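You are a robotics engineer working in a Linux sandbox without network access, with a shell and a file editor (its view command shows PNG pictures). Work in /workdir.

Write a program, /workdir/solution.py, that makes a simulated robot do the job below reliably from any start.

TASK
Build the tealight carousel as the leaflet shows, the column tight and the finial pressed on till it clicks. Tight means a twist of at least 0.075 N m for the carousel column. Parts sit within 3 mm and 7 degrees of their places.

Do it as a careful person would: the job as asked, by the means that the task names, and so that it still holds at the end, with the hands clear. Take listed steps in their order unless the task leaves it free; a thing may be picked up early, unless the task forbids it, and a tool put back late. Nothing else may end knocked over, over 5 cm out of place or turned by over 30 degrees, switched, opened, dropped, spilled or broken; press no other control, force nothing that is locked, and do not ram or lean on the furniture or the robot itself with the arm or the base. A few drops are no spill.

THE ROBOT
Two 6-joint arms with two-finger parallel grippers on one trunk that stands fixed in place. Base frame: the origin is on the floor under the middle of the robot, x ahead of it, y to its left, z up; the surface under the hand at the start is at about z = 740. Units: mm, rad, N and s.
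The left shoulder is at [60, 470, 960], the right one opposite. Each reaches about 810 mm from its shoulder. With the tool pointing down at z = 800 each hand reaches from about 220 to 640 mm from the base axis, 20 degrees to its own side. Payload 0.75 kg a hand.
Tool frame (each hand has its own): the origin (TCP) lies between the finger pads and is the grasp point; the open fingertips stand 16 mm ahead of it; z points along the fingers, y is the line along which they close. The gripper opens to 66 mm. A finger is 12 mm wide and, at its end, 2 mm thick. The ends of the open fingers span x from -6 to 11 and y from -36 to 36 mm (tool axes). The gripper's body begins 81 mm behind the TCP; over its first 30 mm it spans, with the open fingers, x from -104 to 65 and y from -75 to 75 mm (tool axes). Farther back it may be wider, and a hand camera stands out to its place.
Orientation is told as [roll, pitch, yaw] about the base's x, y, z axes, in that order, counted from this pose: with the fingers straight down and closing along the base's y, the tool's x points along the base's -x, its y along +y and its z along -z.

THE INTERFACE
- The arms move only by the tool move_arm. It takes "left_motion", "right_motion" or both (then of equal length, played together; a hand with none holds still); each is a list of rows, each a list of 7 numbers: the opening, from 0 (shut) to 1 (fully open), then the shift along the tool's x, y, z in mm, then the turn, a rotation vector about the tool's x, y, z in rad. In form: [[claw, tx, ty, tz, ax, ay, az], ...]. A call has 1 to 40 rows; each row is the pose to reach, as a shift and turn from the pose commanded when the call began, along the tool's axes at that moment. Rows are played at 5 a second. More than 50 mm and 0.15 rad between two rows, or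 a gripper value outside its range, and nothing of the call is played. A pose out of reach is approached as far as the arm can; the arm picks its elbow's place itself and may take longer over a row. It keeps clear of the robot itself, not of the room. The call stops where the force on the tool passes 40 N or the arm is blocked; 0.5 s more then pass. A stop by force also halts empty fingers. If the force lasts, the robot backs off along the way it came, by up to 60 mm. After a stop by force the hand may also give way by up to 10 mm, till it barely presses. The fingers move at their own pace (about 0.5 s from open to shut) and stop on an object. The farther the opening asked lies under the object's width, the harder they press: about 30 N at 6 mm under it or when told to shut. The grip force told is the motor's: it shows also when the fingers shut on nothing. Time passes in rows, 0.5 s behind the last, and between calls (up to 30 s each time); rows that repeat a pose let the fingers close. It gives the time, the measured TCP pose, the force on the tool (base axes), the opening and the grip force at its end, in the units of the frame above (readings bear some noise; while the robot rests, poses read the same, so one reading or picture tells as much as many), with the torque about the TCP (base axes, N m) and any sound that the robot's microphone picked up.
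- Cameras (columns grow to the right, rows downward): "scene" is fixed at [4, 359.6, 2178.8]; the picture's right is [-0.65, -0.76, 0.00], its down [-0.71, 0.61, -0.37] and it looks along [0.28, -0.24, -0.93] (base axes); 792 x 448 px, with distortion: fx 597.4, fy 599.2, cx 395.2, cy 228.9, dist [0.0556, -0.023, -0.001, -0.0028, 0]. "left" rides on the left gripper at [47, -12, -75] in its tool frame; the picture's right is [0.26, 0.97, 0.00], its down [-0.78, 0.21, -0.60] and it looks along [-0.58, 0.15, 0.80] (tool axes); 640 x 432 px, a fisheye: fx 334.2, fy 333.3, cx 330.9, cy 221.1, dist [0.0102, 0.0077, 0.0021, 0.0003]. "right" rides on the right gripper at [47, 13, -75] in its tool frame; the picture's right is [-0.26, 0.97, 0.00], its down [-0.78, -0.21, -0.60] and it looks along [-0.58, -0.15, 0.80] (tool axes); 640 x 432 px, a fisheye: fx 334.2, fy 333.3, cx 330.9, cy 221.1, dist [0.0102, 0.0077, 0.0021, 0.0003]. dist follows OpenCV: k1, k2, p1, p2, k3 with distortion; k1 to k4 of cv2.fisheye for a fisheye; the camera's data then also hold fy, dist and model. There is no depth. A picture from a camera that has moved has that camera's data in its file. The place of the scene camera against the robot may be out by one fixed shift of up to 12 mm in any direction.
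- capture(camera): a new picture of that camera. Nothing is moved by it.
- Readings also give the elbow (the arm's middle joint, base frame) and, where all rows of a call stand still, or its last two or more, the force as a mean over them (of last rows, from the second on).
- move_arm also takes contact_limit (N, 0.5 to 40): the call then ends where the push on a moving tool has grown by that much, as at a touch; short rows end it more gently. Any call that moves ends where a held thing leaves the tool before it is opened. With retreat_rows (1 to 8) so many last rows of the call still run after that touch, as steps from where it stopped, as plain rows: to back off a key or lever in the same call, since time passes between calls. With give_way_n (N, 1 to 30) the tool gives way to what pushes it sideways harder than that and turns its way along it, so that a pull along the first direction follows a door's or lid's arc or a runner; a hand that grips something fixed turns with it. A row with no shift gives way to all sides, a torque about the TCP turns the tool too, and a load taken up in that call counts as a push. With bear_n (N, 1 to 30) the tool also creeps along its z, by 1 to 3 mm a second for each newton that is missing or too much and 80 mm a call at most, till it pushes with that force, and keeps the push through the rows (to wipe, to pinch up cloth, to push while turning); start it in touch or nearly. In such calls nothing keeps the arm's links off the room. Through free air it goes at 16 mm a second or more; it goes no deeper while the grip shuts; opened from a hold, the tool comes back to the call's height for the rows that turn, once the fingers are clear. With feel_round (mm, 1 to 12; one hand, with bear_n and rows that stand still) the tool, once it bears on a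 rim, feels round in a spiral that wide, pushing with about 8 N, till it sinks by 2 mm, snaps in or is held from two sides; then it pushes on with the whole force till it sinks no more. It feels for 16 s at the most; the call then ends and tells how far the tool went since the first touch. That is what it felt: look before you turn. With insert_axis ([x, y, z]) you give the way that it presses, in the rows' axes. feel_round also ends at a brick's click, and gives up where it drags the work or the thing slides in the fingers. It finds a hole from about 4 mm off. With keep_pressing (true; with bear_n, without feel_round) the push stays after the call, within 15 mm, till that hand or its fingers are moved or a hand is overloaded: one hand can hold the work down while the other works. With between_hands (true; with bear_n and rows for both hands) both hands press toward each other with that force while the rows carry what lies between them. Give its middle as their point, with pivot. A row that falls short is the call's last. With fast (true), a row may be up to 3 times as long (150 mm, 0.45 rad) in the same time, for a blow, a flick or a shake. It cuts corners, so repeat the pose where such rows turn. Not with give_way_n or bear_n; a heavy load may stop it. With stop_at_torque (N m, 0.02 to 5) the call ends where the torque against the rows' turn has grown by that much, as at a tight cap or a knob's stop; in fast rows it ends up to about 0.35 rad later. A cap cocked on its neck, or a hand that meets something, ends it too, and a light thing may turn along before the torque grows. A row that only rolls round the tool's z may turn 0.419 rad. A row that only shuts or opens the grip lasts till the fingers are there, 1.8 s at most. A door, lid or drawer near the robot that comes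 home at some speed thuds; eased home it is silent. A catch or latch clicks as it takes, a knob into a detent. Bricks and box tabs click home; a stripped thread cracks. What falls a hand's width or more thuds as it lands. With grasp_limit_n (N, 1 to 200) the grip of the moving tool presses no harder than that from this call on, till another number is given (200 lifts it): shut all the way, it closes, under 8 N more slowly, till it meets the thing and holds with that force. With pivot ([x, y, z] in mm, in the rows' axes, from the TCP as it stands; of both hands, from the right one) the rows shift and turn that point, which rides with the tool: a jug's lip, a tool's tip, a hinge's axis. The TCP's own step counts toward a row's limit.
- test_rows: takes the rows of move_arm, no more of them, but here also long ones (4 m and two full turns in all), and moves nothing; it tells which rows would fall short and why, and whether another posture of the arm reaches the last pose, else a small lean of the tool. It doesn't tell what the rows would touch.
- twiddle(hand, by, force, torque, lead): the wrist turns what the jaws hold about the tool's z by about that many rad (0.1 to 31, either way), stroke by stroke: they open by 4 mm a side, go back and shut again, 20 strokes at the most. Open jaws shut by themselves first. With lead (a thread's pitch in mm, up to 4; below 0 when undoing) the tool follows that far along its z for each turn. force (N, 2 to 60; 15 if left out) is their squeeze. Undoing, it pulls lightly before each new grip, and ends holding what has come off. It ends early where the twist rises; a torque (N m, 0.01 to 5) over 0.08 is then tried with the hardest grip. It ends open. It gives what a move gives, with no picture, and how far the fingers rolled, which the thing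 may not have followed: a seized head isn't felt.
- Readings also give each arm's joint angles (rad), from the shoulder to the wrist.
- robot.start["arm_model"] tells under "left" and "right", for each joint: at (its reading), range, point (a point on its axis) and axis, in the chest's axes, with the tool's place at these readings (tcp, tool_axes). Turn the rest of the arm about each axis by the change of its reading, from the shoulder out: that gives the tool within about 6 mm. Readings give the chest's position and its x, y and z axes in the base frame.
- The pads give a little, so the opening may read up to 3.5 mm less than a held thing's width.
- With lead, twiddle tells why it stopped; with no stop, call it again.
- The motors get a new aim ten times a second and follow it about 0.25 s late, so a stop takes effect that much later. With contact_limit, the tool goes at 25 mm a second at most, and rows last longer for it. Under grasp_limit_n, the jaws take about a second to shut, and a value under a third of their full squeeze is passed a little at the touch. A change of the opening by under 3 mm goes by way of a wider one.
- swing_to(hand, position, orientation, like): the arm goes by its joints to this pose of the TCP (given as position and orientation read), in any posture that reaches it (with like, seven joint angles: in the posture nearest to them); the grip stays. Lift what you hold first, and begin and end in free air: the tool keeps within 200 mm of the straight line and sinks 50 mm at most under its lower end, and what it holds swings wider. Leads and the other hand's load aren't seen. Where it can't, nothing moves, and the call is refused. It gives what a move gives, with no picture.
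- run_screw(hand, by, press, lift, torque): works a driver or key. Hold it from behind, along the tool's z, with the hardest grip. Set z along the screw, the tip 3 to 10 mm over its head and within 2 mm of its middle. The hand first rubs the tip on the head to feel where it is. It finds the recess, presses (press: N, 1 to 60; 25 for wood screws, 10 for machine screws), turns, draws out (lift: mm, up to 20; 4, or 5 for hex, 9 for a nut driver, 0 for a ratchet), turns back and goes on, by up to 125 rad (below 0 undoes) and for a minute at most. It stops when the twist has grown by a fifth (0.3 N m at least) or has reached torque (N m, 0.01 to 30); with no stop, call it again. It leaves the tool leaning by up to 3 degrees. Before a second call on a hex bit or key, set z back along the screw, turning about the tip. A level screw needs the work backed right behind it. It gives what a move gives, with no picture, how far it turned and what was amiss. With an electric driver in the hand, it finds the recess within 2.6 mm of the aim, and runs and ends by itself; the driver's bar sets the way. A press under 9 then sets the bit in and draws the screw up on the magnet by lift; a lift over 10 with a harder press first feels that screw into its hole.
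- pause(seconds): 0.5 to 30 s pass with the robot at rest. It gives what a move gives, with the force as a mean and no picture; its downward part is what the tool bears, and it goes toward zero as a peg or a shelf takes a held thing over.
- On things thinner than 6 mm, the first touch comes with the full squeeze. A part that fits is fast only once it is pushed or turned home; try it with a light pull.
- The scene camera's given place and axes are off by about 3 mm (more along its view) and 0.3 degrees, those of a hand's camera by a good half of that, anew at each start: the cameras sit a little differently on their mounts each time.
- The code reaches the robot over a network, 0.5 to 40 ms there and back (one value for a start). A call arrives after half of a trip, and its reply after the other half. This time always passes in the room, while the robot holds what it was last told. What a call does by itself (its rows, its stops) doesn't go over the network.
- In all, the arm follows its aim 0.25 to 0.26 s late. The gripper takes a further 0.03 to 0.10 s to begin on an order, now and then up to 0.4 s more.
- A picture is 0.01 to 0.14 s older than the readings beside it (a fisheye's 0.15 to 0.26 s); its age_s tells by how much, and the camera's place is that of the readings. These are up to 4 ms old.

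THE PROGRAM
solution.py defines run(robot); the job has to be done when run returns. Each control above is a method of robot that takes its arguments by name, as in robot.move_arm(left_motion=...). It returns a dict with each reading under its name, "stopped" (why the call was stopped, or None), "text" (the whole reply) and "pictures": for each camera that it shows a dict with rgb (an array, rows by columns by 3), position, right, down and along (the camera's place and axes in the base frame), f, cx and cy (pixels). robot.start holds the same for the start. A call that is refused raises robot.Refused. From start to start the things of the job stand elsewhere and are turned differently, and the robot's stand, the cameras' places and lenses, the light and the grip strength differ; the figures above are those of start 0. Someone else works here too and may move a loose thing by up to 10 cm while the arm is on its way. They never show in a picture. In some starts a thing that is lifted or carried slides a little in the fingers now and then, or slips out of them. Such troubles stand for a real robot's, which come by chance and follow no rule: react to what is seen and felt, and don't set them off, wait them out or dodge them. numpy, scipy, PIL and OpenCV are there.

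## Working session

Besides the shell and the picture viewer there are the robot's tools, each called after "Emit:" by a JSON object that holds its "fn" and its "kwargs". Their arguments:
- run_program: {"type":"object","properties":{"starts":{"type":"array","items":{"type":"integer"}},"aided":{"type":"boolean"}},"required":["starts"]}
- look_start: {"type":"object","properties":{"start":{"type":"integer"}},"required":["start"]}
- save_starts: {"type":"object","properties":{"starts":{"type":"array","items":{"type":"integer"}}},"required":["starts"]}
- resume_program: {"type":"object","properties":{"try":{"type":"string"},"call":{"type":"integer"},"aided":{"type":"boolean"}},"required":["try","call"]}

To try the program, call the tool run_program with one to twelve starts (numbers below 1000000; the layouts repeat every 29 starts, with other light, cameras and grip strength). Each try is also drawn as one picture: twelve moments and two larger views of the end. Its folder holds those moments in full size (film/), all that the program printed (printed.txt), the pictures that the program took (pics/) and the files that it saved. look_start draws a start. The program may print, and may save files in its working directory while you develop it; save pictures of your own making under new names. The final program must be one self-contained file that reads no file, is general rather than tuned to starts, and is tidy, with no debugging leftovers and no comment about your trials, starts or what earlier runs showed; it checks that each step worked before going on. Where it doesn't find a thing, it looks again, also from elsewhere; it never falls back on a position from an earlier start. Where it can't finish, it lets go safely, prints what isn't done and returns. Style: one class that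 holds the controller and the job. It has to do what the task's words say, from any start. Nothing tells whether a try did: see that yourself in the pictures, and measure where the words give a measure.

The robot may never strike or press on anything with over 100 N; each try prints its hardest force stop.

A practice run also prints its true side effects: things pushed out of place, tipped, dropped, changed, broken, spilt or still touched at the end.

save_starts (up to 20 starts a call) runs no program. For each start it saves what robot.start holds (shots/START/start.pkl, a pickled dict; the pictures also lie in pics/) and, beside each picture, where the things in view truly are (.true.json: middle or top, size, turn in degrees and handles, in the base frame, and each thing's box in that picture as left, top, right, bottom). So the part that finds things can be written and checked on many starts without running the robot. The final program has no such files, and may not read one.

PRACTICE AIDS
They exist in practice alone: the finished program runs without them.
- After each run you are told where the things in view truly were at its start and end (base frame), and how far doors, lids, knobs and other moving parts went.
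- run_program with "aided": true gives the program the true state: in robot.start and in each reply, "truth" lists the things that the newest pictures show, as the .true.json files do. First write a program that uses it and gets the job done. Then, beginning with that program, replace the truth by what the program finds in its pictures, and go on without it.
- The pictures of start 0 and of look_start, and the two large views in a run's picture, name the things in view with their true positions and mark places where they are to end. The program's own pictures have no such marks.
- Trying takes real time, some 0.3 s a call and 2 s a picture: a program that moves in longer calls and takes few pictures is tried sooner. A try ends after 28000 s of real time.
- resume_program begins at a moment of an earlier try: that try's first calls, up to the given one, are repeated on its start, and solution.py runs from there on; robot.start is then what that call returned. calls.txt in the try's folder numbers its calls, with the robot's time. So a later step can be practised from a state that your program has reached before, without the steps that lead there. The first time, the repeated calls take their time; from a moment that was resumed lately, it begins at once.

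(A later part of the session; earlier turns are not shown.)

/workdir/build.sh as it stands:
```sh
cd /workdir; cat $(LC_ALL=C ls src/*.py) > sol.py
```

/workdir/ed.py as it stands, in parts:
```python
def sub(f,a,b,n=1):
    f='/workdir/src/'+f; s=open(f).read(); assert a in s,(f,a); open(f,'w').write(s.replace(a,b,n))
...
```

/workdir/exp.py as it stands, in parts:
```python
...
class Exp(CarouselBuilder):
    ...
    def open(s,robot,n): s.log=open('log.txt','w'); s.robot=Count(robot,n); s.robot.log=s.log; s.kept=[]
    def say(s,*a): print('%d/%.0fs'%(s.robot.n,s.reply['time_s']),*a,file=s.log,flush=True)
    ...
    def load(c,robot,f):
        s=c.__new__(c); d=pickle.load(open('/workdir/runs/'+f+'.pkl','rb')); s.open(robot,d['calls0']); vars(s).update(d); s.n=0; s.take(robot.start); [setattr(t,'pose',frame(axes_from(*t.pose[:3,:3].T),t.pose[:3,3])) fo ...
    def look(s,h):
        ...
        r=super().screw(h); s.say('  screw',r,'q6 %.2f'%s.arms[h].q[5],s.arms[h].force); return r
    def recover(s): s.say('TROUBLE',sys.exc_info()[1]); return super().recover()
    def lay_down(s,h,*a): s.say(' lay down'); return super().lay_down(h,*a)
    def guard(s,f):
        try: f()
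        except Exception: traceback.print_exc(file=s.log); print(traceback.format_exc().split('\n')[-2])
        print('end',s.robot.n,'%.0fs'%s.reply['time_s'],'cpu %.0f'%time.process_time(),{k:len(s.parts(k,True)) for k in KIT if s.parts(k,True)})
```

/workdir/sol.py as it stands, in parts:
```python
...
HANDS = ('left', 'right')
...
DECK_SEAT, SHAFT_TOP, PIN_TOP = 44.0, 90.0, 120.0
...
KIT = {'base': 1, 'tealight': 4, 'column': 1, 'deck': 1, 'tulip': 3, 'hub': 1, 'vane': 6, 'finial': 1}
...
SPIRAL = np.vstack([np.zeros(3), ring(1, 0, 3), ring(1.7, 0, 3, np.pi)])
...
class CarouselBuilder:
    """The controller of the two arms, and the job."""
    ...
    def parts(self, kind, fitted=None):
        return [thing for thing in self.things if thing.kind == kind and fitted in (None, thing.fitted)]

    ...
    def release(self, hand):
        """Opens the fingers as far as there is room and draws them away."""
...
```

```bash
cd /workdir; ls runs | tail -8; grep -h '!!' runs/02*/log.txt | cut -c1-300 | tail -30; grep -v "settle\|  at \|see base\|see deck\|see hub\|  grip  " runs/029_start0/log.txt | cut -c1-250 | tail -30; cat om.py; cat t6.py
```

```text
031_start21
031_start22
031_start23
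031_start24
031_start25
031_start26
031_start27
031_start28
   !! 232 pause {'text': ''}
   !! 233 pause {'text': ''}
   !! 234 pause {'text': ''}
   !! 244 pause {'text': ''}
   !! 245 pause {'text': ''}
   !! 246 pause {'text': ''}
   !! 256 pause {'text': ''}
   !! 257 pause {'text': ''}
   !! 258 pause {'text': ''}
   !! 268 pause {'text': ''}
   !! 269 pause {'text': ''}
   !! 270 pause {'text': ''}
   !! 804 move_arm {'heard': 'snap'}
651/873s   SEAT vane [-0.2  0.3 -1.2 -2.1 -4.5 -0.3] t0.71 a0.71 s0.75 n129 [o93]
651/873s MARK m18 add vane
651/873s PICK vane right lean -156 w13 cost 20.3 open 27 [ 453. -122.  752.] roll -87 relay
654/889s   see vane  [-0.3  0.1 -0.   0.3  1.5  0.2] t0.84 a0.89 s0.83 n224 [o94]
664/900s  lay down
674/922s  find vane 2 0.79 [ 443. -278.  761.] [-32.  11.  -7.] [o96]
674/922s PICK vane right lean 0 w7 cost 5.6 open 21 [ 443. -278.  761.] roll -32 
676/928s   see vane  [ 0.3 -0.4  0.1  0.1  0.5 -0.1] t0.75 a0.79 s0.75 n169 [o97]
701/958s   pressed left -1.0 13.7(0.7;-2) 11.9(0.8;-1) 9.1(0.5;-1) 0.6(0.2;-3) -0.3(0.2;-3) -0.8(1.0;1) -0.7(0.2;2) -1.0(0.5;3) -1.0(0.3;6)
705/962s   SEAT vane [0.3 0.  0.7 2.1 1.4 0. ] t0.76 a0.83 s0.74 n146 [o108]
705/962s MARK m19 add vane
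705/962s PICK vane right lean -156 w14 cost 32.3 open 28 [ 635. -308.  749.] roll -111 relay
707/974s   see vane  [ 0.4 -0.3  0.  -0.2 -0.9 -0.6] t0.90 a0.94 s0.89 n223 [o109]
716/984s  lay down
727/1007s  find vane 2 0.78 [ 448. -187.  752.] [-88. -13. -29.] [o111]
727/1007s PICK vane right lean -180 w13 cost 17.7 open 27 [ 448. -187.  752.] roll -88 relay
729/1019s   see vane  [ 0.  -0.   0.2 -0.2  0.3  0. ] t0.78 a0.79 s0.81 n235 [o112]
737/1028s  lay down
747/1050s  find vane 2 0.75 [ 444. -288.  761.] [-32.  11.   1.] [o114]
747/1050s PICK vane right lean -12 w7 cost 5.9 open 21 [ 444. -288.  761.] roll -32 
749/1055s   see vane  [ 0.2 -0.2  0.  -0.2  0.3 -0.1] t0.75 a0.83 s0.71 n172 [o115]
773/1084s   pressed left -0.1 16.4(0.3;-2) 13.0(0.9;-4) 10.4(0.7;-3) 7.2(1.3;1) 0.1(0.4;1) -0.1(0.0;4) -0.1(0.1;6)
777/1088s   turned hub 4
777/1088s   SEAT vane [ 0.1  0.   1.  -1.2  2.6 -0. ] t0.63 a0.94 s0.44 n143 [o126]
777/1088s MARK m20 add finial
777/1088s PICK finial left lean 12 w17 cost 7.7 open 31 [411. 325. 748.] roll 0 
780/1096s   see finial  [ 0.2  0.2 -0.   0.  -0.   1.4] t0.70 a0.88 s0.65 n51 [o127]
   !! 804 move_arm {'heard': 'snap'}
813/1136s   pressed left 1.1 14.2(0.3;2) 8.8(0.8;2) 6.4(0.5;2) 5.0(0.1;4) 2.3(0.1;3) 1.3(0.6;5) 1.3(0.2;6) 1.2(0.2;9) 1.3(0.2;11) 1.2(0.1;11) 1.2(0.2;12) 1.0(0.2;15) 1.1(0.3;16) 1.1(0.2;19) 1.1(0.2;20)
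817/1141s   SEAT finial [-0.5 -0.3  0.3  0.3 -0.5  0.4] t0.68 a0.96 s0.57 n45 [o136]
import sys,glob,cv2,numpy as np
d=glob.glob('/workdir/runs/'+sys.argv[1])[0]; idx=[]
for a in sys.argv[2:]: idx+=range(int(a.split('-')[0]),int(a.split('-')[-1])+1)
ims=[cv2.imread(d+'/o%03d.jpg'%i) for i in idx]; ims=[i for i in ims if i is not None]; c=min(5,len(ims))
while len(ims)%c: ims.append(0*ims[0])
cv2.imwrite('/workdir/v/a.png',np.vstack([np.hstack(ims[i:i+c]) for i in range(0,len(ims),c)]))
from vw import *
import time,sys,glob
NAMES={'beeswax tealight':'tealight','carousel base':'base','green deck':'deck','wooden tulip':'tulip','vane hub':'hub','card vane':'vane'}
import json
def truth(k): return json.load(open('shots/%d/pics/000_scene.true.json'%(int(k)%29)))['things']
def blank(mat):
    s=CarouselBuilder.__new__(CarouselBuilder); s.mat=mat; s.leaflet=shift(mat[0]+220,mat[1],740)
    s.things=[Record(kind=k,pose=shift(*(s.mat+[x,y]),MAT_Z),hand=None,fitted=False) for k,x,y in RACKS]
    s.arms={h: Record(errors=np.zeros(len(ARM_SPREAD)),mount=MOUNT[h],q=arm_joints(h,PARKED[h]),claw=1.,width=66,load=None,sightings=0) for h in HANDS}
    return s
def detect(f):
    d=load_views(f); V=d['views'] if 'arms' in d else [v for v in d['views'] if v.on_grid or getattr(v,'good',False)]; s=blank(d['mat']); g={h:np.ones(3,np.float32) for h in HANDS}
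    for v in V: g[v.hand]=label_colours(v,s.mat,g[v.hand]); v.screens=hand_parts(v.hand,v.tool,v.width)[:2]
    t=time.time(); s.find_leaflet(V); s.take_stock(V); return s,V,d,s.missing(),time.time()-t
if __name__=='__main__':
  ims=[]
  for f in [g for k in sys.argv[2:] for g in sorted(glob.glob('runs/%s_start%s/survey.pkl'%(sys.argv[1],k)))[-1:]]:
    k=f.split('start')[1].split('/')[0]
    s,V,d,out,T=detect(f); tr=[(NAMES[t['name']],np.array(t['centre']),t) for t in truth(k) if t['name'] in NAMES]
    pickle.dump((s.mat,s.things,s.leaflet),open('v/stock%d.pkl'%(int(k)%29),'wb'))
    off=np.array([454 if s.mat[0]<479 else 504,np.round(s.mat[1]/50)*50])-s.mat; line=[]; b=s.parts('base'); off=np.array([t for n,t,_ in tr if n=='base'][0][:2])-b[0].pose[:2,3] if k=='18' else off
    for t in s.things[3:]:
        c=carry(t.pose,[41,0,3] if t.kind=='vane' else SHAPES[t.kind].middle)+[*off,0]; m=[(np.linalg.norm(c-p),i) for i,(n,p,_) in enumerate(tr) if n==t.kind]
        e,i=min(m) if m else (0,None); tilt=np.degrees(np.arccos(min(t.pose[2,2],1))); dt=tilt-tr[i][2]['tilt'] if m else 0 if t.kind=='vane' else tilt
        if e>3 or abs(dt)>5 or t.trust<.6:
            line.append('%s%.0f'%(t.kind[:2],t.trust*100)+'(e%.0f t%.0f/%.0f a%.2f s%.2f)'%(e,tilt,tilt-dt,t.agreement,t.share))
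            for v in s.views_of(V,carry(t.pose,SHAPES[t.kind].middle),2): im=overlay(v,SHAPES[t.kind],t.pose,n=190); cv2.putText(im,'%s %s'%(k,line[-1][:9]),(2,12),0,.4,(255,255,0)); ims.append(im)
    print(k,len(V),'L',(s.leaflet[:2,3]-s.mat).round(),'%.0f'%(turn_of(s.leaflet[:3,:3])[2]*57),'%.2f'%np.divide(*colour_scores(V,FIGURES,s.leaflet[None]))[0],[(t.pose[:2,3]-s.mat).round() for t in s.parts('column')],' '.join(line),out,'%.0fs'%T)
  if ims: tile(ims[:60],10,'v/f%s.png'%sys.argv[2])
```

```bash
cd /workdir; cat ed.py; cat > /tmp/e1.py <<'EOF'
import sys; sys.path.insert(0,'/workdir')
from ed import sub,cut
sub('c_ctrl',"""        self.reply = reply
""","""        self.reply = reply
        self.clicked = self.clicked or 'snap' in str(reply.get('heard'))
""")
sub('c_ctrl',"""        self.robot = robot
""","""        self.robot, self.clicked = robot, False
""")
sub('e_hand',"""        offsets = list(SPIRAL)
""","""        offsets, self.clicked = list(SPIRAL), False
""")
sub('e_hand',"""            if left < -3 or bearing and""","""            if left < -3 or self.clicked and inside or bearing and""")
sub('e_hand',"""                if left < seat.slack:
""","""                if self.clicked if kind == 'finial' else left < seat.slack:
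""")
sub('b4_reach',"PIN_TOP - SHAFT_TOP, slack=4)","PIN_TOP - SHAFT_TOP)")
sub('f_job','''        for attempt in range(10):
            try:
                if step(*arguments, attempt):
                    return
            except Trouble as trouble:
                print(f'Trying again: {trouble}.')
                self.recover()
''','''        for attempt in range(10):
            try:
                self.recover()
                if step(*arguments, attempt):
                    return
            except (Trouble, self.robot.Refused) as trouble:
                self.note(trouble)
''')
sub('f_job','''    def recover(self):''','''    def note(self, trouble):
        print(f'Trying again: {trouble}.')

    def recover(self):''')
sub('f_job','''    def build(self):
''','''    def work(self):
        """Does the job, or else lets go safely and tells what is left undone."""
        try:
            self.build()
            print('The carousel is built.')
        except (Trouble, self.robot.Refused) as trouble:
            self.let_go()
            undone = [f'{count - len(self.parts(kind, True))} x {kind} not fitted' for kind, count in KIT.items()
                      if len(self.parts(kind, True)) < count] + ['column not tightened'] * (not self.tight)
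            print(f'Not done ({trouble}): {", ".join(undone) or "last check"}.')

    def let_go(self):
        """Lays down what the hands hold and takes them out of the way, as far as that works."""
        for step, *arguments in [(self.recover,)] + [(step, hand) for hand in HANDS for step in (self.open_hand, self.park)]:
            try:
                step(*arguments)
            except (Trouble, self.robot.Refused) as trouble:
                print(f'While letting go: {trouble}.')

    def open_hand(self, hand):
        if self.arms[hand].load:
            self.release(hand)

    def build(self):
''')
sub('f_job',"CarouselBuilder(robot).build()","CarouselBuilder(robot).work()")
EOF
python /tmp/e1.py; sh build.sh
python - <<'EOF'
s=open('/workdir/exp.py').read()
s=s.replace("""    def recover(s): s.say('TROUBLE',sys.exc_info()[1]); return super().recover()""","""    def note(s,t): s.say('TROUBLE',repr(t))""")
s=s.replace("vars(s).update(d);","s.clicked=False; vars(s).update(d);")
open('/workdir/exp.py','w').write(s)
EOF
cat > solution.py <<'EOF'
import sys; sys.path.insert(0,'/workdir')
from exp import *
def run(robot):
    s=Exp(robot); s.guard(s.work)
EOF
cp solution.py full.py
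```

```text
def sub(f,a,b,n=1):
    f='/workdir/src/'+f; s=open(f).read(); assert a in s,(f,a); open(f,'w').write(s.replace(a,b,n))
def cut(f,a,b,new):
    """replace from a up to (not including) b; b None = to the end"""
    f='/workdir/src/'+f; s=open(f).read(); i=s.index(a); j=len(s) if b is None else s.index(b,i+1); open(f,'w').write(s[:i]+new+s[j:])
Traceback (most recent call last):
  File "/tmp/e1.py", line 3, in <module>
    sub('c_ctrl',"""        self.reply = reply
    ~~~^^^^^^^^^^^^^^^^^^^^^^^^^^^^^^^^^^^^^^^
    ""","""        self.reply = reply
    ^^^^^^^^^^^^^^^^^^^^^^^^^^^^^^^^^
            self.clicked = self.clicked or 'snap' in str(reply.get('heard'))
            ^^^^^^^^^^^^^^^^^^^^^^^^^^^^^^^^^^^^^^^^^^^^^^^^^^^^^^^^^^^^^^^^
    """)
    ^^^^
  File "/workdir/ed.py", line 2, in sub
    f='/workdir/src/'+f; s=open(f).read(); assert a in s,(f,a); open(f,'w').write(s.replace(a,b,n))
                           ~~~~^^^
FileNotFoundError: [Errno 2] No such file or directory: '/workdir/src/c_ctrl'
```

```bash
cd /workdir; cat > ed.py <<'EOF'
def path(f): return '/workdir/src/'+f+('' if f.endswith('.py') else '.py')
def sub(f,a,b,n=1):
    f=path(f); s=open(f).read(); assert a in s,(f,a); open(f,'w').write(s.replace(a,b,n))
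def cut(f,a,b,new):
    """replace from a up to (not including) b; b None = to the end"""
    f=path(f); s=open(f).read(); i=s.index(a); j=len(s) if b is None else s.index(b,i+1); open(f,'w').write(s[:i]+new+s[j:])
EOF
python /tmp/e1.py; sh build.sh; cat build.sh; pkill -f t7.py; ps aux | grep python | head
```

```text
cd /workdir; cat $(LC_ALL=C ls src/*.py) > sol.py
agent     5862 99.4  0.0      0     0 ?        Zl   20:05   7:13 [python3.13] <defunct>
agent     6055  0.0  0.0   4320  2660 ?        S    20:12   0:00 grep python
```

Emit:
{"fn": "run_program", "kwargs": {"starts": [1,2,4,5]}}

```text
start 1: the program ran to its end; ended at 738 s after 465 calls; force stops 0; side effects: none; picture: runs/032_start1/film.png
truly, at the start (base frame, mm): beeswax tealight middle [390.0, -113.0, 756.0], turned 65.0 degrees; beeswax tealight middle [303.0, 347.0, 756.0], turned -65.0 degrees; beeswax tealight middle [534.0, -168.0, 756.0], turned -168.0 degrees; beeswax tealight middle [290.0, -100.0, 756.0], turned -22.0 degrees; carousel base middle [522.0, -5.0, 764.0], turned -178.0 degrees; green deck middle [312.0, 69.0, 761.0], turned 172.0 degrees; wooden tulip middle [340.0, -98.0, 767.0], turned -37.0 degrees; wooden tulip middle [347.0, -196.0, 767.0], turned 49.0 degrees; wooden tulip middle [620.0, -224.0, 767.0], turned -30.0 degrees; vane hub middle [300.0, -296.0, 758.0], turned 126.0 degrees; card vane middle [400.0, 360.0, 763.0], turned -143.0 degrees; card vane middle [419.0, 148.0, 762.0], turned -116.0 degrees; card vane middle [574.0, 242.0, 762.0], turned 15.0 degrees; card vane middle [417.0, -401.0, 751.0], turned -151.0 degrees; card vane middle [439.0, -210.0, 762.0], turned -2.0 degrees; card vane middle [582.0, -430.0, 747.0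], turned -12.0 degrees
truly, at the end (base frame, mm): beeswax tealight middle [421.0, -38.0, 778.0], turned -115.0 degrees; beeswax tealight middle [327.0, 48.0, 778.0], turned -94.0 degrees; beeswax tealight middle [417.0, 52.0, 778.0], turned -167.0 degrees; beeswax tealight middle [329.0, -42.0, 778.0], turned -3.0 degrees; carousel base middle [373.0, 5.0, 764.0], turned -178.0 degrees; green deck middle [373.0, 5.0, 827.0], turned -125.0 degrees; wooden tulip middle [357.0, -17.0, 837.0], turned -53.0 degrees; wooden tulip middle [400.0, 3.0, 837.0], turned -171.0 degrees; wooden tulip middle [425.0, -46.0, 794.0], turned 23.0 degrees; vane hub middle [300.0, -296.0, 758.0], turned 126.0 degrees; card vane middle [400.0, 362.0, 762.0], turned -143.0 degrees; card vane middle [419.0, 148.0, 762.0], turned -116.0 degrees; card vane middle [574.0, 242.0, 762.0], turned 15.0 degrees; card vane middle [417.0, -402.0, 751.0], turned -151.0 degrees; card vane middle [439.0, -210.0, 762.0], turned -2.0 degrees; card vane middle [582.0, -430.0, 747.0], turned -12.0 degrees
Not done (no try worked): 1 x tulip not fitted, 1 x hub not fitted, 6 x vane not fitted, 1 x finial not fitted.
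end 465 738s cpu 93 {'base': 1, 'tealight': 4, 'column': 1, 'deck': 1, 'tulip': 2}

start 2: the program ran to its end; ended at 636 s after 394 calls; force stops 0; side effects: none; picture: runs/032_start2/film.png
truly, at the start (base frame, mm): beeswax tealight middle [393.0, 52.0, 756.0], turned -164.0 degrees; beeswax tealight middle [325.0, 254.0, 755.0], turned 124.0 degrees; beeswax tealight middle [344.0, 177.0, 756.0], turned -85.0 degrees; beeswax tealight middle [560.0, -256.0, 756.0], turned 123.0 degrees; carousel base middle [535.0, -2.0, 764.0], turned -90.0 degrees; green deck middle [632.0, 403.0, 759.0], turned 40.0 degrees; wooden tulip middle [474.0, -366.0, 767.0], turned -51.0 degrees; wooden tulip middle [567.0, -306.0, 767.0], turned 28.0 degrees; wooden tulip middle [375.0, -379.0, 767.0], turned -139.0 degrees; vane hub middle [554.0, -147.0, 758.0], turned -177.0 degrees; card vane middle [455.0, 313.0, 769.0], turned 0.0 degrees; card vane middle [466.0, 183.0, 762.0], turned 71.0 degrees; card vane middle [512.0, 377.0, 755.0], turned 168.0 degrees; card vane middle [369.0, -189.0, 760.0], turned -53.0 degrees; card vane middle [578.0, -412.0, 751.0], turned 48.0 degrees; card vane middle [376.0, -53.0, 762.0], turned 104.0 degrees
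truly, at the end (base frame, mm): beeswax tealight middle [455.0, 56.0, 778.0], turned -158.0 degrees; beeswax tealight middle [449.0, -33.0, 778.0], turned -117.0 degrees; beeswax tealight middle [365.0, 61.0, 778.0], turned -98.0 degrees; beeswax tealight middle [360.0, -29.0, 778.0], turned 97.0 degrees; carousel base middle [407.0, 14.0, 764.0], turned -93.0 degrees; green deck middle [632.0, 403.0, 759.0], turned 40.0 degrees; wooden tulip middle [475.0, -366.0, 767.0], turned -51.0 degrees; wooden tulip middle [567.0, -307.0, 767.0], turned 28.0 degrees; wooden tulip middle [376.0, -379.0, 767.0], turned -139.0 degrees; vane hub middle [554.0, -147.0, 758.0], turned -177.0 degrees; card vane middle [455.0, 313.0, 769.0], turned 0.0 degrees; card vane middle [466.0, 182.0, 762.0], turned 71.0 degrees; card vane middle [512.0, 377.0, 755.0], turned 168.0 degrees; card vane middle [368.0, -189.0, 760.0], turned -54.0 degrees; card vane middle [578.0, -412.0, 751.0], turned 48.0 degrees; card vane middle [612.0, 294.0, 755.0], turned 176.0 degrees
Not done (no try worked): 1 x deck not fitted, 3 x tulip not fitted, 1 x hub not fitted, 6 x vane not fitted, 1 x finial not fitted.
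end 394 636s cpu 64 {'base': 1, 'tealight': 4, 'column': 1}

start 4: the program ran to its end; ended at 1005 s after 679 calls; force stops 0; side effects: none; picture: runs/032_start4/film.png
truly, at the start (base frame, mm): beeswax tealight middle [343.0, 144.0, 756.0], turned 105.0 degrees; beeswax tealight middle [405.0, -14.0, 756.0], turned 103.0 degrees; beeswax tealight middle [358.0, -288.0, 756.0], turned 81.0 degrees; beeswax tealight middle [341.0, 219.0, 756.0], turned -142.0 degrees; carousel base middle [573.0, -14.0, 764.0], turned 173.0 degrees; green deck middle [707.0, 309.0, 758.0], turned -12.0 degrees; wooden tulip middle [406.0, -393.0, 759.0], turned 168.0 degrees; wooden tulip middle [713.0, -371.0, 759.0], turned -117.0 degrees; wooden tulip middle [362.0, -366.0, 767.0], turned 102.0 degrees; vane hub middle [661.0, -256.0, 758.0], turned -3.0 degrees; card vane middle [463.0, 423.0, 750.0], turned 6.0 degrees; card vane middle [477.0, 278.0, 760.0], turned 102.0 degrees; card vane middle [575.0, 435.0, 750.0], turned 22.0 degrees; card vane middle [619.0, -445.0, 747.0], turned -122.0 degrees; card vane middle [489.0, -202.0, 761.0], turned 152.0 degrees; card vane middle [529.0, -345.0, 755.0], turned -110.0 degrees
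truly, at the end (base frame, mm): beeswax tealight middle [376.0, 52.0, 778.0], turned 86.0 degrees; beeswax tealight middle [351.0, -34.0, 778.0], turned 119.0 degrees; beeswax tealight middle [438.0, -59.0, 778.0], turned -165.0 degrees; beeswax tealight middle [462.0, 28.0, 778.0], turned -72.0 degrees; carousel base middle [406.0, -3.0, 764.0], turned 164.0 degrees; green deck middle [406.0, -3.0, 827.0], turned 8.0 degrees; wooden tulip middle [389.0, 18.0, 837.0], turned 83.0 degrees; wooden tulip middle [432.0, 1.0, 837.0], turned -126.0 degrees; wooden tulip middle [395.0, -28.0, 837.0], turned 144.0 degrees; vane hub middle [406.0, -3.0, 870.0], turned 41.0 degrees; card vane middle [463.0, 423.0, 750.0], turned 6.0 degrees; card vane middle [394.0, 56.0, 881.0], turned 101.0 degrees; card vane middle [575.0, 435.0, 750.0], turned 22.0 degrees; card vane middle [349.0, 16.0, 878.0], turned 161.0 degrees; card vane middle [361.0, -42.0, 879.0], turned -139.0 degrees; card vane middle [417.0, -62.0, 882.0], turned -79.0 degrees
Not done (no try worked): 2 x vane not fitted, 1 x finial not fitted.
end 679 1005s cpu 163 {'base': 1, 'tealight': 4, 'column': 1, 'deck': 1, 'tulip': 3, 'hub': 1, 'vane': 4}

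start 5: the program ran to its end; ended at 1710 s after 1034 calls; force stops 0; side effects: none; picture: runs/032_start5/film.png
truly, at the start (base frame, mm): beeswax tealight middle [317.0, 48.0, 753.0], turned -4.0 degrees; beeswax tealight middle [323.0, 203.0, 755.0], turned -71.0 degrees; beeswax tealight middle [374.0, -85.0, 756.0], turned -70.0 degrees; beeswax tealight middle [569.0, -291.0, 756.0], turned 59.0 degrees; carousel base middle [515.0, -25.0, 764.0], turned -84.0 degrees; green deck middle [569.0, 392.0, 753.0], turned 142.0 degrees; wooden tulip middle [601.0, -444.0, 759.0], turned -85.0 degrees; wooden tulip middle [549.0, -204.0, 767.0], turned -118.0 degrees; wooden tulip middle [676.0, -377.0, 767.0], turned -35.0 degrees; vane hub middle [531.0, -496.0, 750.0], turned -9.0 degrees; card vane middle [508.0, 233.0, 762.0], turned 1.0 degrees; card vane middle [393.0, 347.0, 758.0], turned 11.0 degrees; card vane middle [455.0, 145.0, 769.0], turned 0.0 degrees; card vane middle [460.0, -204.0, 762.0], turned 24.0 degrees; card vane middle [455.0, -305.0, 769.0], turned 0.0 degrees; card vane middle [427.0, -416.0, 755.0], turned 57.0 degrees
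truly, at the end (base frame, mm): beeswax tealight middle [379.0, 27.0, 778.0], turned -29.0 degrees; beeswax tealight middle [469.0, 15.0, 778.0], turned 166.0 degrees; beeswax tealight middle [368.0, -61.0, 778.0], turned -88.0 degrees; beeswax tealight middle [457.0, -73.0, 778.0], turned 70.0 degrees; carousel base middle [418.0, -23.0, 764.0], turned -98.0 degrees; green deck middle [418.0, -24.0, 827.0], turned -167.0 degrees; wooden tulip middle [392.0, -30.0, 837.0], turned -74.0 degrees; wooden tulip middle [436.0, -43.0, 837.0], turned -62.0 degrees; wooden tulip middle [426.0, 3.0, 837.0], turned 31.0 degrees; vane hub middle [418.0, -23.0, 870.0], turned -75.0 degrees; card vane middle [508.0, 233.0, 762.0], turned 1.0 degrees; card vane middle [541.0, 130.0, 755.0], turned -30.0 degrees; card vane middle [402.0, 34.0, 881.0], turned 105.0 degrees; card vane middle [376.0, -66.0, 879.0], turned -135.0 degrees; card vane middle [434.0, -81.0, 882.0], turned -75.0 degrees; card vane middle [360.0, -8.0, 879.0], turned 165.0 degrees
Not done (no try worked): 2 x vane not fitted, 1 x finial not fitted.
end 1034 1710s cpu 155 {'base': 1, 'tealight': 4, 'column': 1, 'deck': 1, 'tulip': 3, 'hub': 1, 'vane': 4}
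```

```bash
cd /workdir; cat > lg.sh <<'EOF'
# usage: lg.sh RUNGLOB [from-call] [to-call]
for d in /workdir/runs/$1; do echo "== $d"; grep -v "settle\|  at \|see base  \|see deck  \|see hub  \|  grip  " $d/log.txt | awk -v a=${2:-0} -v b=${3:-99999} '{split($1,x,"/"); if (x[1]+0>0) c=x[1]+0; if (c>=a && c<=b) print}' | cut -c1-${W:-220}; done
EOF
sh lg.sh 032_start1; sh lg.sh 032_start2 250
```

```text
== /workdir/runs/032_start1
4/7s   (off grid) 
35/69s survey .xxxxxxxxxxxxx
35/69s  find finial 14 0.46 [520. 372. 748.] [-0. -0. -3.] [o0]
35/69s  find vane 14 0.57 [534. 222. 753.] [-87. -13.  15.] [o1]
35/69s  find vane 14 0.50 [432. 177. 753.] [ -87.  -13. -117.] [o2]
35/69s  find vane 14 0.49 [ 456. -406.  756.] [ 148.    4. -166.] [o3]
35/69s MARK m0 place_base 
35/69s PICK deck left lean 0 w25 cost 8.4 open 39 [310.  62. 748.] roll -0 relay
48/119s  lay down
58/139s  find deck 2 0.92 [487. 294. 748.] [  0.  -0. -30.] [o6]
58/139s PICK base right lean -24 w8 cost 2.6 open 22 [520. -12. 748.] roll 0 
73/170s MARK m1 add tealight
73/170s PICK tealight right lean 0 w38 cost 4.4 open 52 [ 287. -107.  748.] roll -0 
75/173s   see tealight  [ 1.3  0.3  0.  -0.   0.   0.2] t0.77 a0.78 s0.83 n104 [o9]
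97/201s   pressed left -3.7 7.8(1.2;-0) 3.9(0.3;-2) 1.8(0.9;-1) 1.3(1.0;-0) 0.4(0.9;2) -2.7(0.8;1) -3.7(0.4;3)
101/204s   SEAT tealight [ 0.1 -0.1 -2.7 -2.6  0.3  1.5] t0.76 a0.73 s0.87 n77 [o16]
101/204s MARK m2 add tealight
101/204s PICK tealight left lean 0 w38 cost 4.6 open 52 [301. 341. 748.] roll -0 
104/213s   see tealight  [ 0.2 -0.3  0.  -0.  -0.   0.1] t0.84 a0.88 s0.87 n104 [o17]
124/236s   pressed left -3.1 9.2(1.3;1) 4.0(2.0;-2) 3.0(0.5;-0) 1.0(0.4;0) -0.3(1.2;2) -2.5(1.0;2) -3.1(0.1;3)
128/240s   SEAT tealight [ 0.5 -0.4 -4.8  2.4  2.4  0.7] t0.87 a0.93 s0.89 n74 [o24]
128/240s MARK m3 add tealight
128/240s PICK tealight right lean 0 w38 cost 5.3 open 52 [ 387. -119.  748.] roll -0 
132/252s   see tealight  [ 0.   0.2  0.   0.  -0.   1. ] t0.75 a0.70 s0.86 n104 [o25]
154/282s   pressed left 0.0 6.2(2.0;-3) 3.4(0.3;-4) 3.3(1.2;-2) 1.3(1.0;-2) 1.2(0.4;1) 0.8(0.1;3) 0.1(0.1;3) 0.0(0.1;5)
158/285s   SEAT tealight [ 0.9  0.1 -0.7 -0.5  1.5  0.2] t0.76 a0.74 s0.86 n78 [o32]
158/285s MARK m4 add tealight
158/285s PICK tealight right lean -12 w38 cost 7.9 open 52 [ 532. -175.  749.] roll 0 
160/291s   see tealight  [ 0.2  0.3  0.   0.  -0.   0.2] t0.83 a0.88 s0.83 n108 [o33]
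182/316s   pressed left 0.1 5.4(1.0;-2) 2.9(0.5;-2) 2.0(1.0;-2) 1.0(0.5;0) 1.0(0.6;-1) 0.7(0.2;2) 0.2(0.5;3) 0.1(0.1;5)
186/320s   SEAT tealight [-0.1 -0.3 -0.7 -3.5  1.8 -1. ] t0.71 a0.67 s0.81 n95 [o40]
186/320s MARK m5 add column
186/320s PICK column left lean -24 w14 cost 1.4 open 28 [567. 143. 748.] roll 0 
189/329s   see column  [-0.3  0.2  0.   0.  -0.   0.9] t0.88 a0.91 s0.88 n194 [o41]
213/358s   pressed left 3.4 16.4(1.3;1) 11.2(1.2;-1) 10.4(0.7;1) 7.3(0.5;0) 3.4(0.4;4)
217/362s   SEAT column [ 0.1 -0.5  3.  -0.3 -0.1  0.9] t0.77 a0.89 s0.69 n194 [o48]
217/362s MARK m6 tighten 
217/362s PICK column left lean 0 w25 cost 0.0 open 44 [372.  -3. 770.] roll -0 
312/493s   screw 0.17500000000000002 q6 2.44 [ 2.1 -3.   3.1]
316/497s MARK m7 add deck
316/497s PICK deck left lean -24 w25 cost 2.2 open 39 [487. 294. 748.] roll 0 
347/542s   pressed left 0.5 46.0(0.4;-2) 43.4(0.9;-1) 41.7(0.4;-1) 33.5(0.9;-0) 24.9(0.7;-1) 18.7(1.0;1) 10.4(0.3;1) 1.0(0.7;-1) 0.6(0.3;2) 0.5(0.4;4)
351/545s   SEAT deck [ 0.1 -0.3 -0.4 -0.3 -0.1 -0.1] t0.92 a0.94 s0.92 n262 [o59]
351/545s MARK m8 add tulip
351/545s PICK tulip right lean -12 w15 cost 3.1 open 29 [ 338. -105.  748.] roll 0 
354/555s   see tulip  [ 0.1 -0.1  0.  -0.  -0.   0. ] t0.78 a0.80 s0.83 n100 [o60]
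378/583s   pressed left -1.2 10.8(0.6;-3) 10.3(1.0;-1) 8.2(1.2;-1) 4.8(0.3;-1) 0.0(0.5;-2) -0.4(1.0;-0) -0.7(0.2;2) -1.2(0.4;5)
382/587s   SEAT tulip [-0.1 -0.  -0.3 -0.1  0.2 -0.3] t0.78 a0.81 s0.82 n84 [o70]
382/587s MARK m9 add tulip
382/587s PICK tulip right lean 24 w15 cost 4.7 open 29 [ 618. -231.  748.] roll 0 
385/597s   see tulip  [-0.1 -0.1 -0.  -0.  -0.   0. ] t0.57 a0.62 s0.59 n60 [o71]
410/626s   pressed left -1.6 11.3(0.3;-2) 8.0(1.6;-3) 8.3(2.3;-1) 5.1(0.9;-2) -0.5(0.3;-1) -0.5(0.6;-0) -1.0(0.8;2) -1.3(0.6;3) -1.6(1.2;3) -1.6(0.4;6)
414/630s   turned deck 6
414/630s   SEAT tulip [-0.1  0.1  0.4 -1.3 -2.5  0. ] t0.00 a0.16 s0.00 n76 [o81]
425/661s  find tulip 2 None None
428/668s  find tulip 3 0.42 [422. -58. 809.] [-177.   -6.   -9.] [o86]
428/668s TROUBLE Trouble('the tulip is not in its place')
428/668s PICK tulip right lean -36 w15 cost 15.6 open 29 [ 345. -203.  748.] roll -0 
431/683s   see tulip  [ 0.   0.1 -0.  -0.  -0.   0.2] t0.85 a0.91 s0.84 n115 [o87]
459/721s   pressed left -2.1 9.6(1.1;-2) 8.4(0.9;-1) 4.2(0.7;-4) 1.8(0.6;-3) 0.1(0.2;-3) -1.0(0.5;0) -1.2(0.3;-1) -1.7(0.7;1) -1.6(0.5;3) -2.1(0.9;6)
463/725s   SEAT tulip [ 0.2  0.2 -0.1  0.   0.2 -0.2] t0.82 a0.88 s0.84 n90 [o97]
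463/725s MARK m10 add tulip
463/725s TROUBLE Trouble('no tulip can be grasped')
463/725s TROUBLE Trouble('no tulip can be grasped')
463/725s TROUBLE Trouble('no tulip can be grasped')
463/725s TROUBLE Trouble('no tulip can be grasped')
463/725s TROUBLE Trouble('no tulip can be grasped')
463/725s TROUBLE Trouble('no tulip can be grasped')
463/725s TROUBLE Trouble('no tulip can be grasped')
463/725s TROUBLE Trouble('no tulip can be grasped')
463/725s TROUBLE Trouble('no tulip can be grasped')
463/725s TROUBLE Trouble('no tulip can be grasped')
== /workdir/runs/032_start2
253/436s   pressed left 1.0 7.2(0.5;-2) 6.7(1.2;-0) 1.5(0.5;-5) 1.2(0.2;-5) 1.2(0.1;-4) 1.0(0.2;-1) 1.1(0.2;2) 1.0(0.2;4)
257/440s   SEAT tealight [ 0.2  0.2  0.  -1.1  1.   0.6] t0.72 a0.67 s0.87 n64 [o39]
257/440s MARK m5 add column
257/440s PICK column left lean -24 w14 cost 2.0 open 28 [617. 145. 748.] roll 0 
260/446s   see column  [-0.1  0.1  0.  -0.  -0.   2.1] t0.89 a0.92 s0.89 n195 [o40]
281/472s   pressed left 4.1 13.4(1.0;-3) 12.9(1.6;-1) 9.4(0.5;-3) 6.6(0.5;-3) 4.2(0.9;1) 4.1(0.3;4)
285/477s   SEAT column [-0.  -0.3  3.4 -0.4 -0.1 -2.1] t0.61 a0.91 s0.43 n194 [o47]
285/477s MARK m6 tighten 
285/477s PICK column left lean 0 w25 cost 0.0 open 44 [405.   8. 770.] roll -0 
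295/496s TROUBLE Trouble('the fingers do not get round the column')
295/496s PICK column left lean 0 w25 cost 0.0 open 44 [405.   8. 770.] roll -0 
388/617s   screw 0.22 q6 2.29 [ 5.6 -6.8  4.3]
392/621s MARK m7 add deck
392/621s TROUBLE Trouble('no deck can be grasped')
392/621s TROUBLE Trouble('no deck can be grasped')
392/621s TROUBLE Trouble('no deck can be grasped')
392/621s TROUBLE Trouble('no deck can be grasped')
392/621s TROUBLE Trouble('no deck can be grasped')
392/621s TROUBLE Trouble('no deck can be grasped')
392/621s TROUBLE Trouble('no deck can be grasped')
392/621s TROUBLE Trouble('no deck can be grasped')
392/621s TROUBLE Trouble('no deck can be grasped')
392/621s TROUBLE Trouble('no deck can be grasped')
```

```bash
cd /workdir; python om.py 032_start1 71-86; awk '{split($1,x,"/"); if (x[1]>=382 && x[1]<=428) print}' runs/032_start1/log.txt | cut -c1-200
```

```text
382/587s   see base  [-0.  -0.   0.  -0.   0.   0.2] t0.90 a0.92 s0.95 n100 [o68]
382/587s   see deck  [ 0.  0.  0.  0. -0. -0.] t0.91 a0.96 s0.88 n217 [o69]
382/587s   SEAT tulip [-0.1 -0.  -0.3 -0.1  0.2 -0.3] t0.78 a0.81 s0.82 n84 [o70]
382/587s MARK m9 add tulip
382/587s PICK tulip right lean 24 w15 cost 4.7 open 29 [ 618. -231.  748.] roll 0 
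385/597s   see tulip  [-0.1 -0.1 -0.  -0.  -0.   0. ] t0.57 a0.62 s0.59 n60 [o71]
387/600s    settle 1 0.9 0.4 turn [-0.2  0.1  0.2] trim [-0.2 -0.5]
391/605s    settle 4 0.8 0.9 turn [ 0.  -0.4  0.5] trim [ 0.2 -1.4]
391/605s   at [-1.  -0.5  0.5 -0.   0.4 -0.5]
394/608s   grip  [-4.4 -0.2  9.   0.1 -2.   0.1] t0.52 a0.45 s0.72 n42 w13.5 3 [o72]
396/611s   grip  [-0.  -0.  -0.5 -0.  -0.4 -0. ] t0.52 a0.45 s0.70 n41 w13.5 3 [o73]
396/611s   see base  [-0.  -0.1  0.   0.  -0.  -0.2] t0.93 a0.96 s0.95 n134 [o74]
396/611s   see deck  [ 0. -0.  0.  0.  0.  0.] t0.90 a0.94 s0.92 n125 [o75]
399/616s    settle 2 -0.6 0.9 turn [ 0.3 -0.4  0.2] trim [-0.5 -1. ]
400/616s   grip  [-0.  -0.  -0.5  0.  -0.5  0. ] t0.54 a0.50 s0.71 n42 w13.5 3 [o76]
400/616s   see base  [-0.1  0.1  0.   0.   0.  -0. ] t0.92 a0.96 s0.95 n107 [o77]
400/616s   see deck  [ 0. -0.  0.  0.  0.  0.] t0.90 a0.96 s0.90 n127 [o78]
410/626s   pressed left -1.6 11.3(0.3;-2) 8.0(1.6;-3) 8.3(2.3;-1) 5.1(0.9;-2) -0.5(0.3;-1) -0.5(0.6;-0) -1.0(0.8;2) -1.3(0.6;3) -1.6(1.2;3) -1.6(0.4;6)
414/630s   see base  [ 0.1 -0.   0.   0.   0.   0.2] t0.90 a0.92 s0.94 n134 [o79]
414/630s   see deck  [-0. -0.  0. -0.  0. -0.] t0.87 a0.85 s0.92 n190 [o80]
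414/630s   turned deck 6
414/630s   SEAT tulip [-0.1  0.1  0.4 -1.3 -2.5  0. ] t0.00 a0.16 s0.00 n76 [o81]
417/640s   see base  [ 0.1  0.  -0.   0.   0.  -0.2] t0.93 a0.95 s0.97 n120 [o82]
417/640s   see deck  [ 0.  0. -0. -0. -0. -0.] t0.88 a0.90 s0.89 n224 [o83]
420/649s   see base  [-0.1  0.1  0.   0.   0.   0.2] t0.92 a0.94 s0.97 n124 [o84]
420/649s   see deck  [-0.  -0.   0.   0.  -0.  -0.1] t0.88 a0.95 s0.85 n253 [o85]
425/661s  find tulip 2 None None
428/668s  find tulip 3 0.42 [422. -58. 809.] [-177.   -6.   -9.] [o86]
428/668s TROUBLE Trouble('the tulip is not in its place')
428/668s PICK tulip right lean -36 w15 cost 15.6 open 29 [ 345. -203.  748.] roll -0 
```

View /workdir/v/a.png

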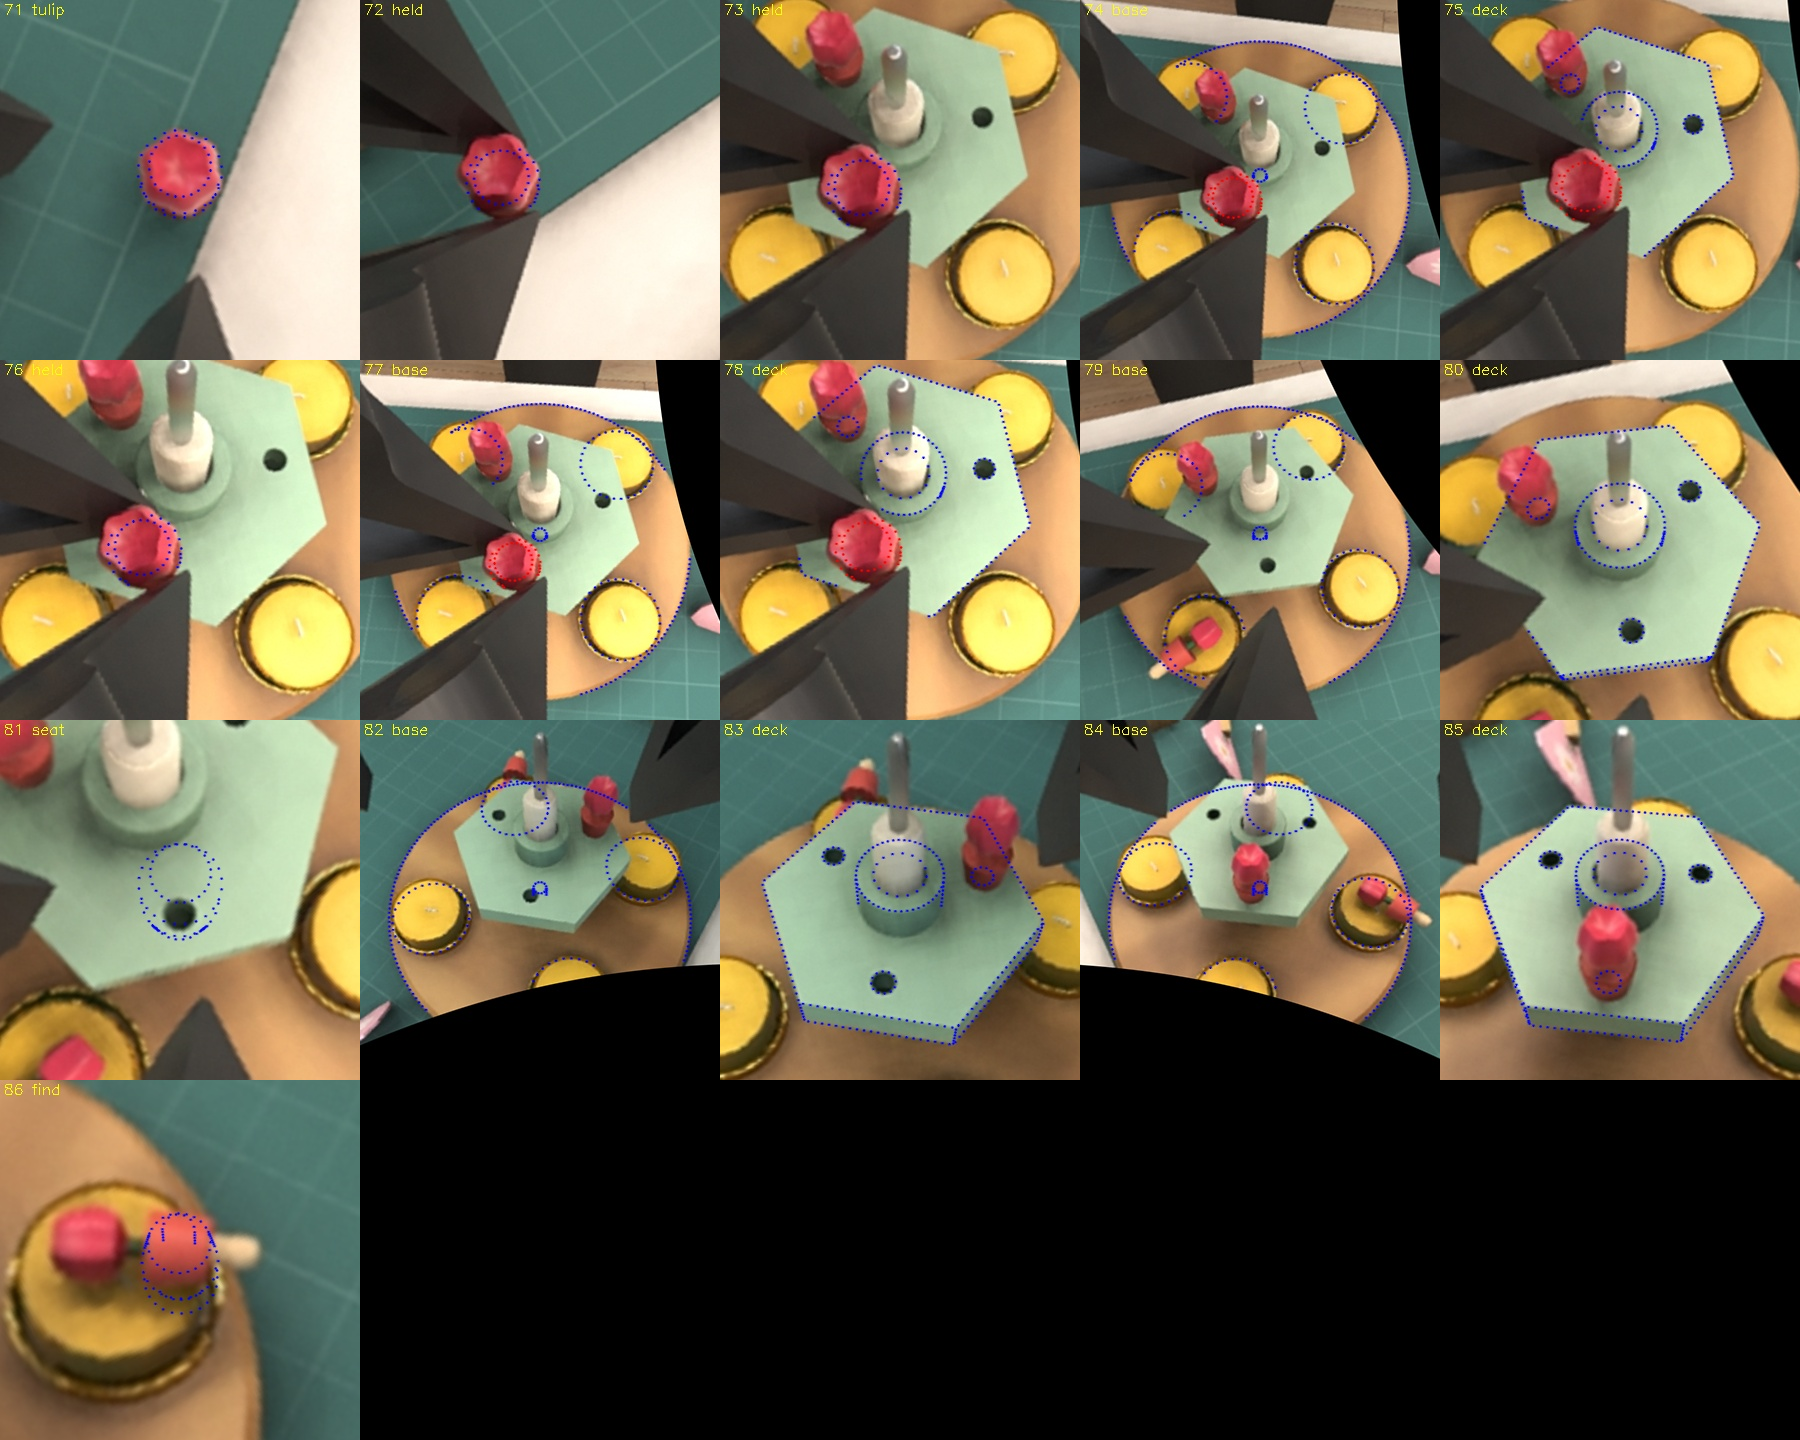

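```bash
cd /workdir; sh lg.sh 032_start4 | grep -v "see tea\|see tul\|see col\|MARK" | cut -c1-190 | uniq | awk 'NR<6 || NR>28'
```

```text
== /workdir/runs/032_start4
11/20s   (off grid) 
13/23s   (off grid) 
34/63s survey xxx..xxxxxxxxx
34/63s PICK tealight right lean -12 w38 cost 9.5 open 52 [391.  -7. 748.] roll 0 relay
313/485s   screw 0.27 q6 2.26 [5.4 6.2 3.4]
317/488s PICK deck left lean -36 w25 cost 3.9 open 39 [692. 316. 744.] roll 6 
330/510s   (off grid) 
352/537s   pressed left 0.5 45.2(1.6;-3) 42.7(0.8;-4) 36.0(0.5;-2) 27.6(0.3;-3) 19.9(0.2;-4) 17.4(0.5;3) 16.0(0.4;3) 12.0(0.2;0) 6.4(0.5;3) 4.0(0.3;3) 2.1(0.5;4) 0.5(0.2;5)
356/541s   SEAT deck [ 0.  -0.   0.  -0.1 -0.1 -0. ] t0.94 a0.96 s0.95 n283 [o57]
356/541s PICK tulip right lean 0 w15 cost 2.8 open 29 [ 348. -359.  748.] roll 0 
391/585s   pressed left -3.1 14.0(0.8;-5) 13.6(1.2;-5) 14.2(1.1;-4) 14.2(2.6;-2) 11.8(1.8;-3) 10.0(0.2;-4) 8.5(0.8;-3) 5.8(0.4;-4) -0.4(0.7;-5) -0.9(0.3;-4) -1.1(0.5;-2) -1.3(0.1;1) -1.6(0.5
395/589s   SEAT tulip [ 0.1  0.  -0.3 -0.4 -0.1  0.3] t0.59 a0.66 s0.59 n81 [o68]
395/589s PICK tulip right lean 12 w15 cost 3.9 open 29 [ 393. -383.  743.] roll 4 
454/658s   pressed left -0.2 15.8(1.4;-8) 18.0(2.0;-6) 18.4(0.4;-2) 15.6(1.0;-7) 17.0(1.6;-10) 21.2(2.8;-7) 23.4(3.8;-6) 23.4(1.9;-4) 22.3(1.8;-7) 17.5(2.3;-7) 21.3(3.2;-5) 16.1(1.8;-9) 19.9
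459/664s   (surprise 67) [-1.1 -2.  -0.1 -0.   0.1 -0.2]
459/664s   turned deck 14
459/664s   SEAT tulip [-0.2  0.1 -0.6  0.9 -0.2 -0.4] t0.66 a0.73 s0.65 n86 [o79]
459/664s PICK tulip right lean -24 w15 cost 8.1 open 29 [ 699. -364.  740.] roll -0 
461/670s   (off grid) 
471/682s   (off grid) 
485/700s   pressed left -1.2 12.6(1.6;1) 7.1(1.2;-3) 4.0(1.7;-1) -0.1(1.0;-2) -0.4(1.0;-1) -0.6(0.1;0) -0.8(0.3;3) -1.2(0.5;5)
489/704s   SEAT tulip [ 0.   0.2 -0.1 -0.6 -0.   0.2] t0.71 a0.82 s0.71 n49 [o90]
489/704s PICK hub right lean -24 w54 cost 3.8 open 66 [ 647. -249.  748.] roll -0 
519/742s   pressed left -0.1 32.0(0.6;-2) 29.6(0.3;-2) 28.0(0.4;-1) 23.6(0.6;-3) 16.7(0.7;-1) 8.6(0.3;-1) 1.1(0.5;-1) -0.0(0.3;0) -0.0(0.1;3) -0.1(0.2;5)
523/746s   SEAT hub [-0.  -0.2  0.3  0.  -0.2 -0. ] t0.95 a0.97 s0.96 n265 [o100]
523/746s PICK vane right lean -12 w7 cost 3.5 open 21 [ 510. -214.  763.] roll 5 
525/752s   see vane  [-0.6 -0.1  0.1  0.9 -0.9 -1.6] t0.82 a0.84 s0.84 n160 [o101]
550/782s   pressed left 0.4 16.2(1.1;-2) 15.3(0.8;-0) 12.5(0.7;-0) 8.7(1.0;-1) 1.0(0.2;-2) 0.8(0.4;1) 0.7(0.1;3) 0.4(0.5;5)
554/786s   SEAT vane [-0.2 -0.2 -1.1  2.5 -3.  -0.1] t0.80 a0.81 s0.83 n134 [o112]
554/786s PICK vane left lean -12 w7 cost 4.1 open 21 [471. 247. 772.] roll -2 
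557/795s   see vane  [-0.3  1.5 -1.6 -1.4 -4.7  0. ] t0.68 a0.64 s0.76 n149 [o113]
581/823s   pressed left -0.5 13.7(0.8;-2) 12.1(0.4;-1) 8.2(0.5;-2) 1.3(0.5;-1) 0.6(1.1;0) 0.2(0.6;2) 0.1(0.3;4) -0.5(0.4;6)
585/827s   SEAT vane [-0.3  0.1 -1.  -3.1 -4.5  1.5] t0.80 a0.85 s0.80 n131 [o124]
585/827s PICK vane right lean -12 w7 cost 5.2 open 21 [ 528. -300.  761.] roll -31 
588/836s   see vane  [-0.2 -0.7 -0.1  0.7  1.9  0.6] t0.80 a0.80 s0.84 n159 [o125]
614/866s   pressed left -0.2 14.7(0.1;-3) 13.3(0.2;-2) 11.7(1.0;0) 9.3(0.8;-0) 0.6(0.1;-1) 0.2(0.5;0) -0.0(0.4;3) -0.2(0.3;6)
618/870s   SEAT vane [ 0.1 -0.2 -1.4  2.7 -1.5 -0.1] t0.86 a0.91 s0.86 n139 [o136]
618/870s PICK vane right lean -180 w12 cost 16.3 open 26 [ 625. -402.  753.] roll -32 relay
621/887s   see vane  [-0.3 -0.3 -0.5  0.  -0.1  0. ] t0.83 a0.81 s0.88 n206 [o137]
632/899s  lay down
643/923s  find vane 2 0.90 [ 500. -330.  761.] [-33.  11.  59.] [o139]
643/923s PICK vane right lean 12 w7 cost 4.8 open 21 [ 500. -330.  761.] roll -33 
646/930s   see vane  [ 0.8 -0.3  0.3 -1.7 -1.2  0.8] t0.83 a0.92 s0.78 n154 [o140]
659/949s   turned hub -3
673/964s   pressed left 0.0 14.8(1.0;-0) 11.7(0.6;-1) 9.2(0.3;1) 3.2(0.4;2) 2.5(0.2;1) 0.7(0.7;2) 0.4(0.2;3) 0.0(0.2;5)
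677/968s   turned deck -3
677/968s   turned hub -3
677/968s   SEAT vane [-0.4  0.2 -0.7  0.7 -3.2 -0.1] t0.74 a0.71 s0.81 n138 [o151]
677/968s TROUBLE Trouble('no vane can be grasped')
```

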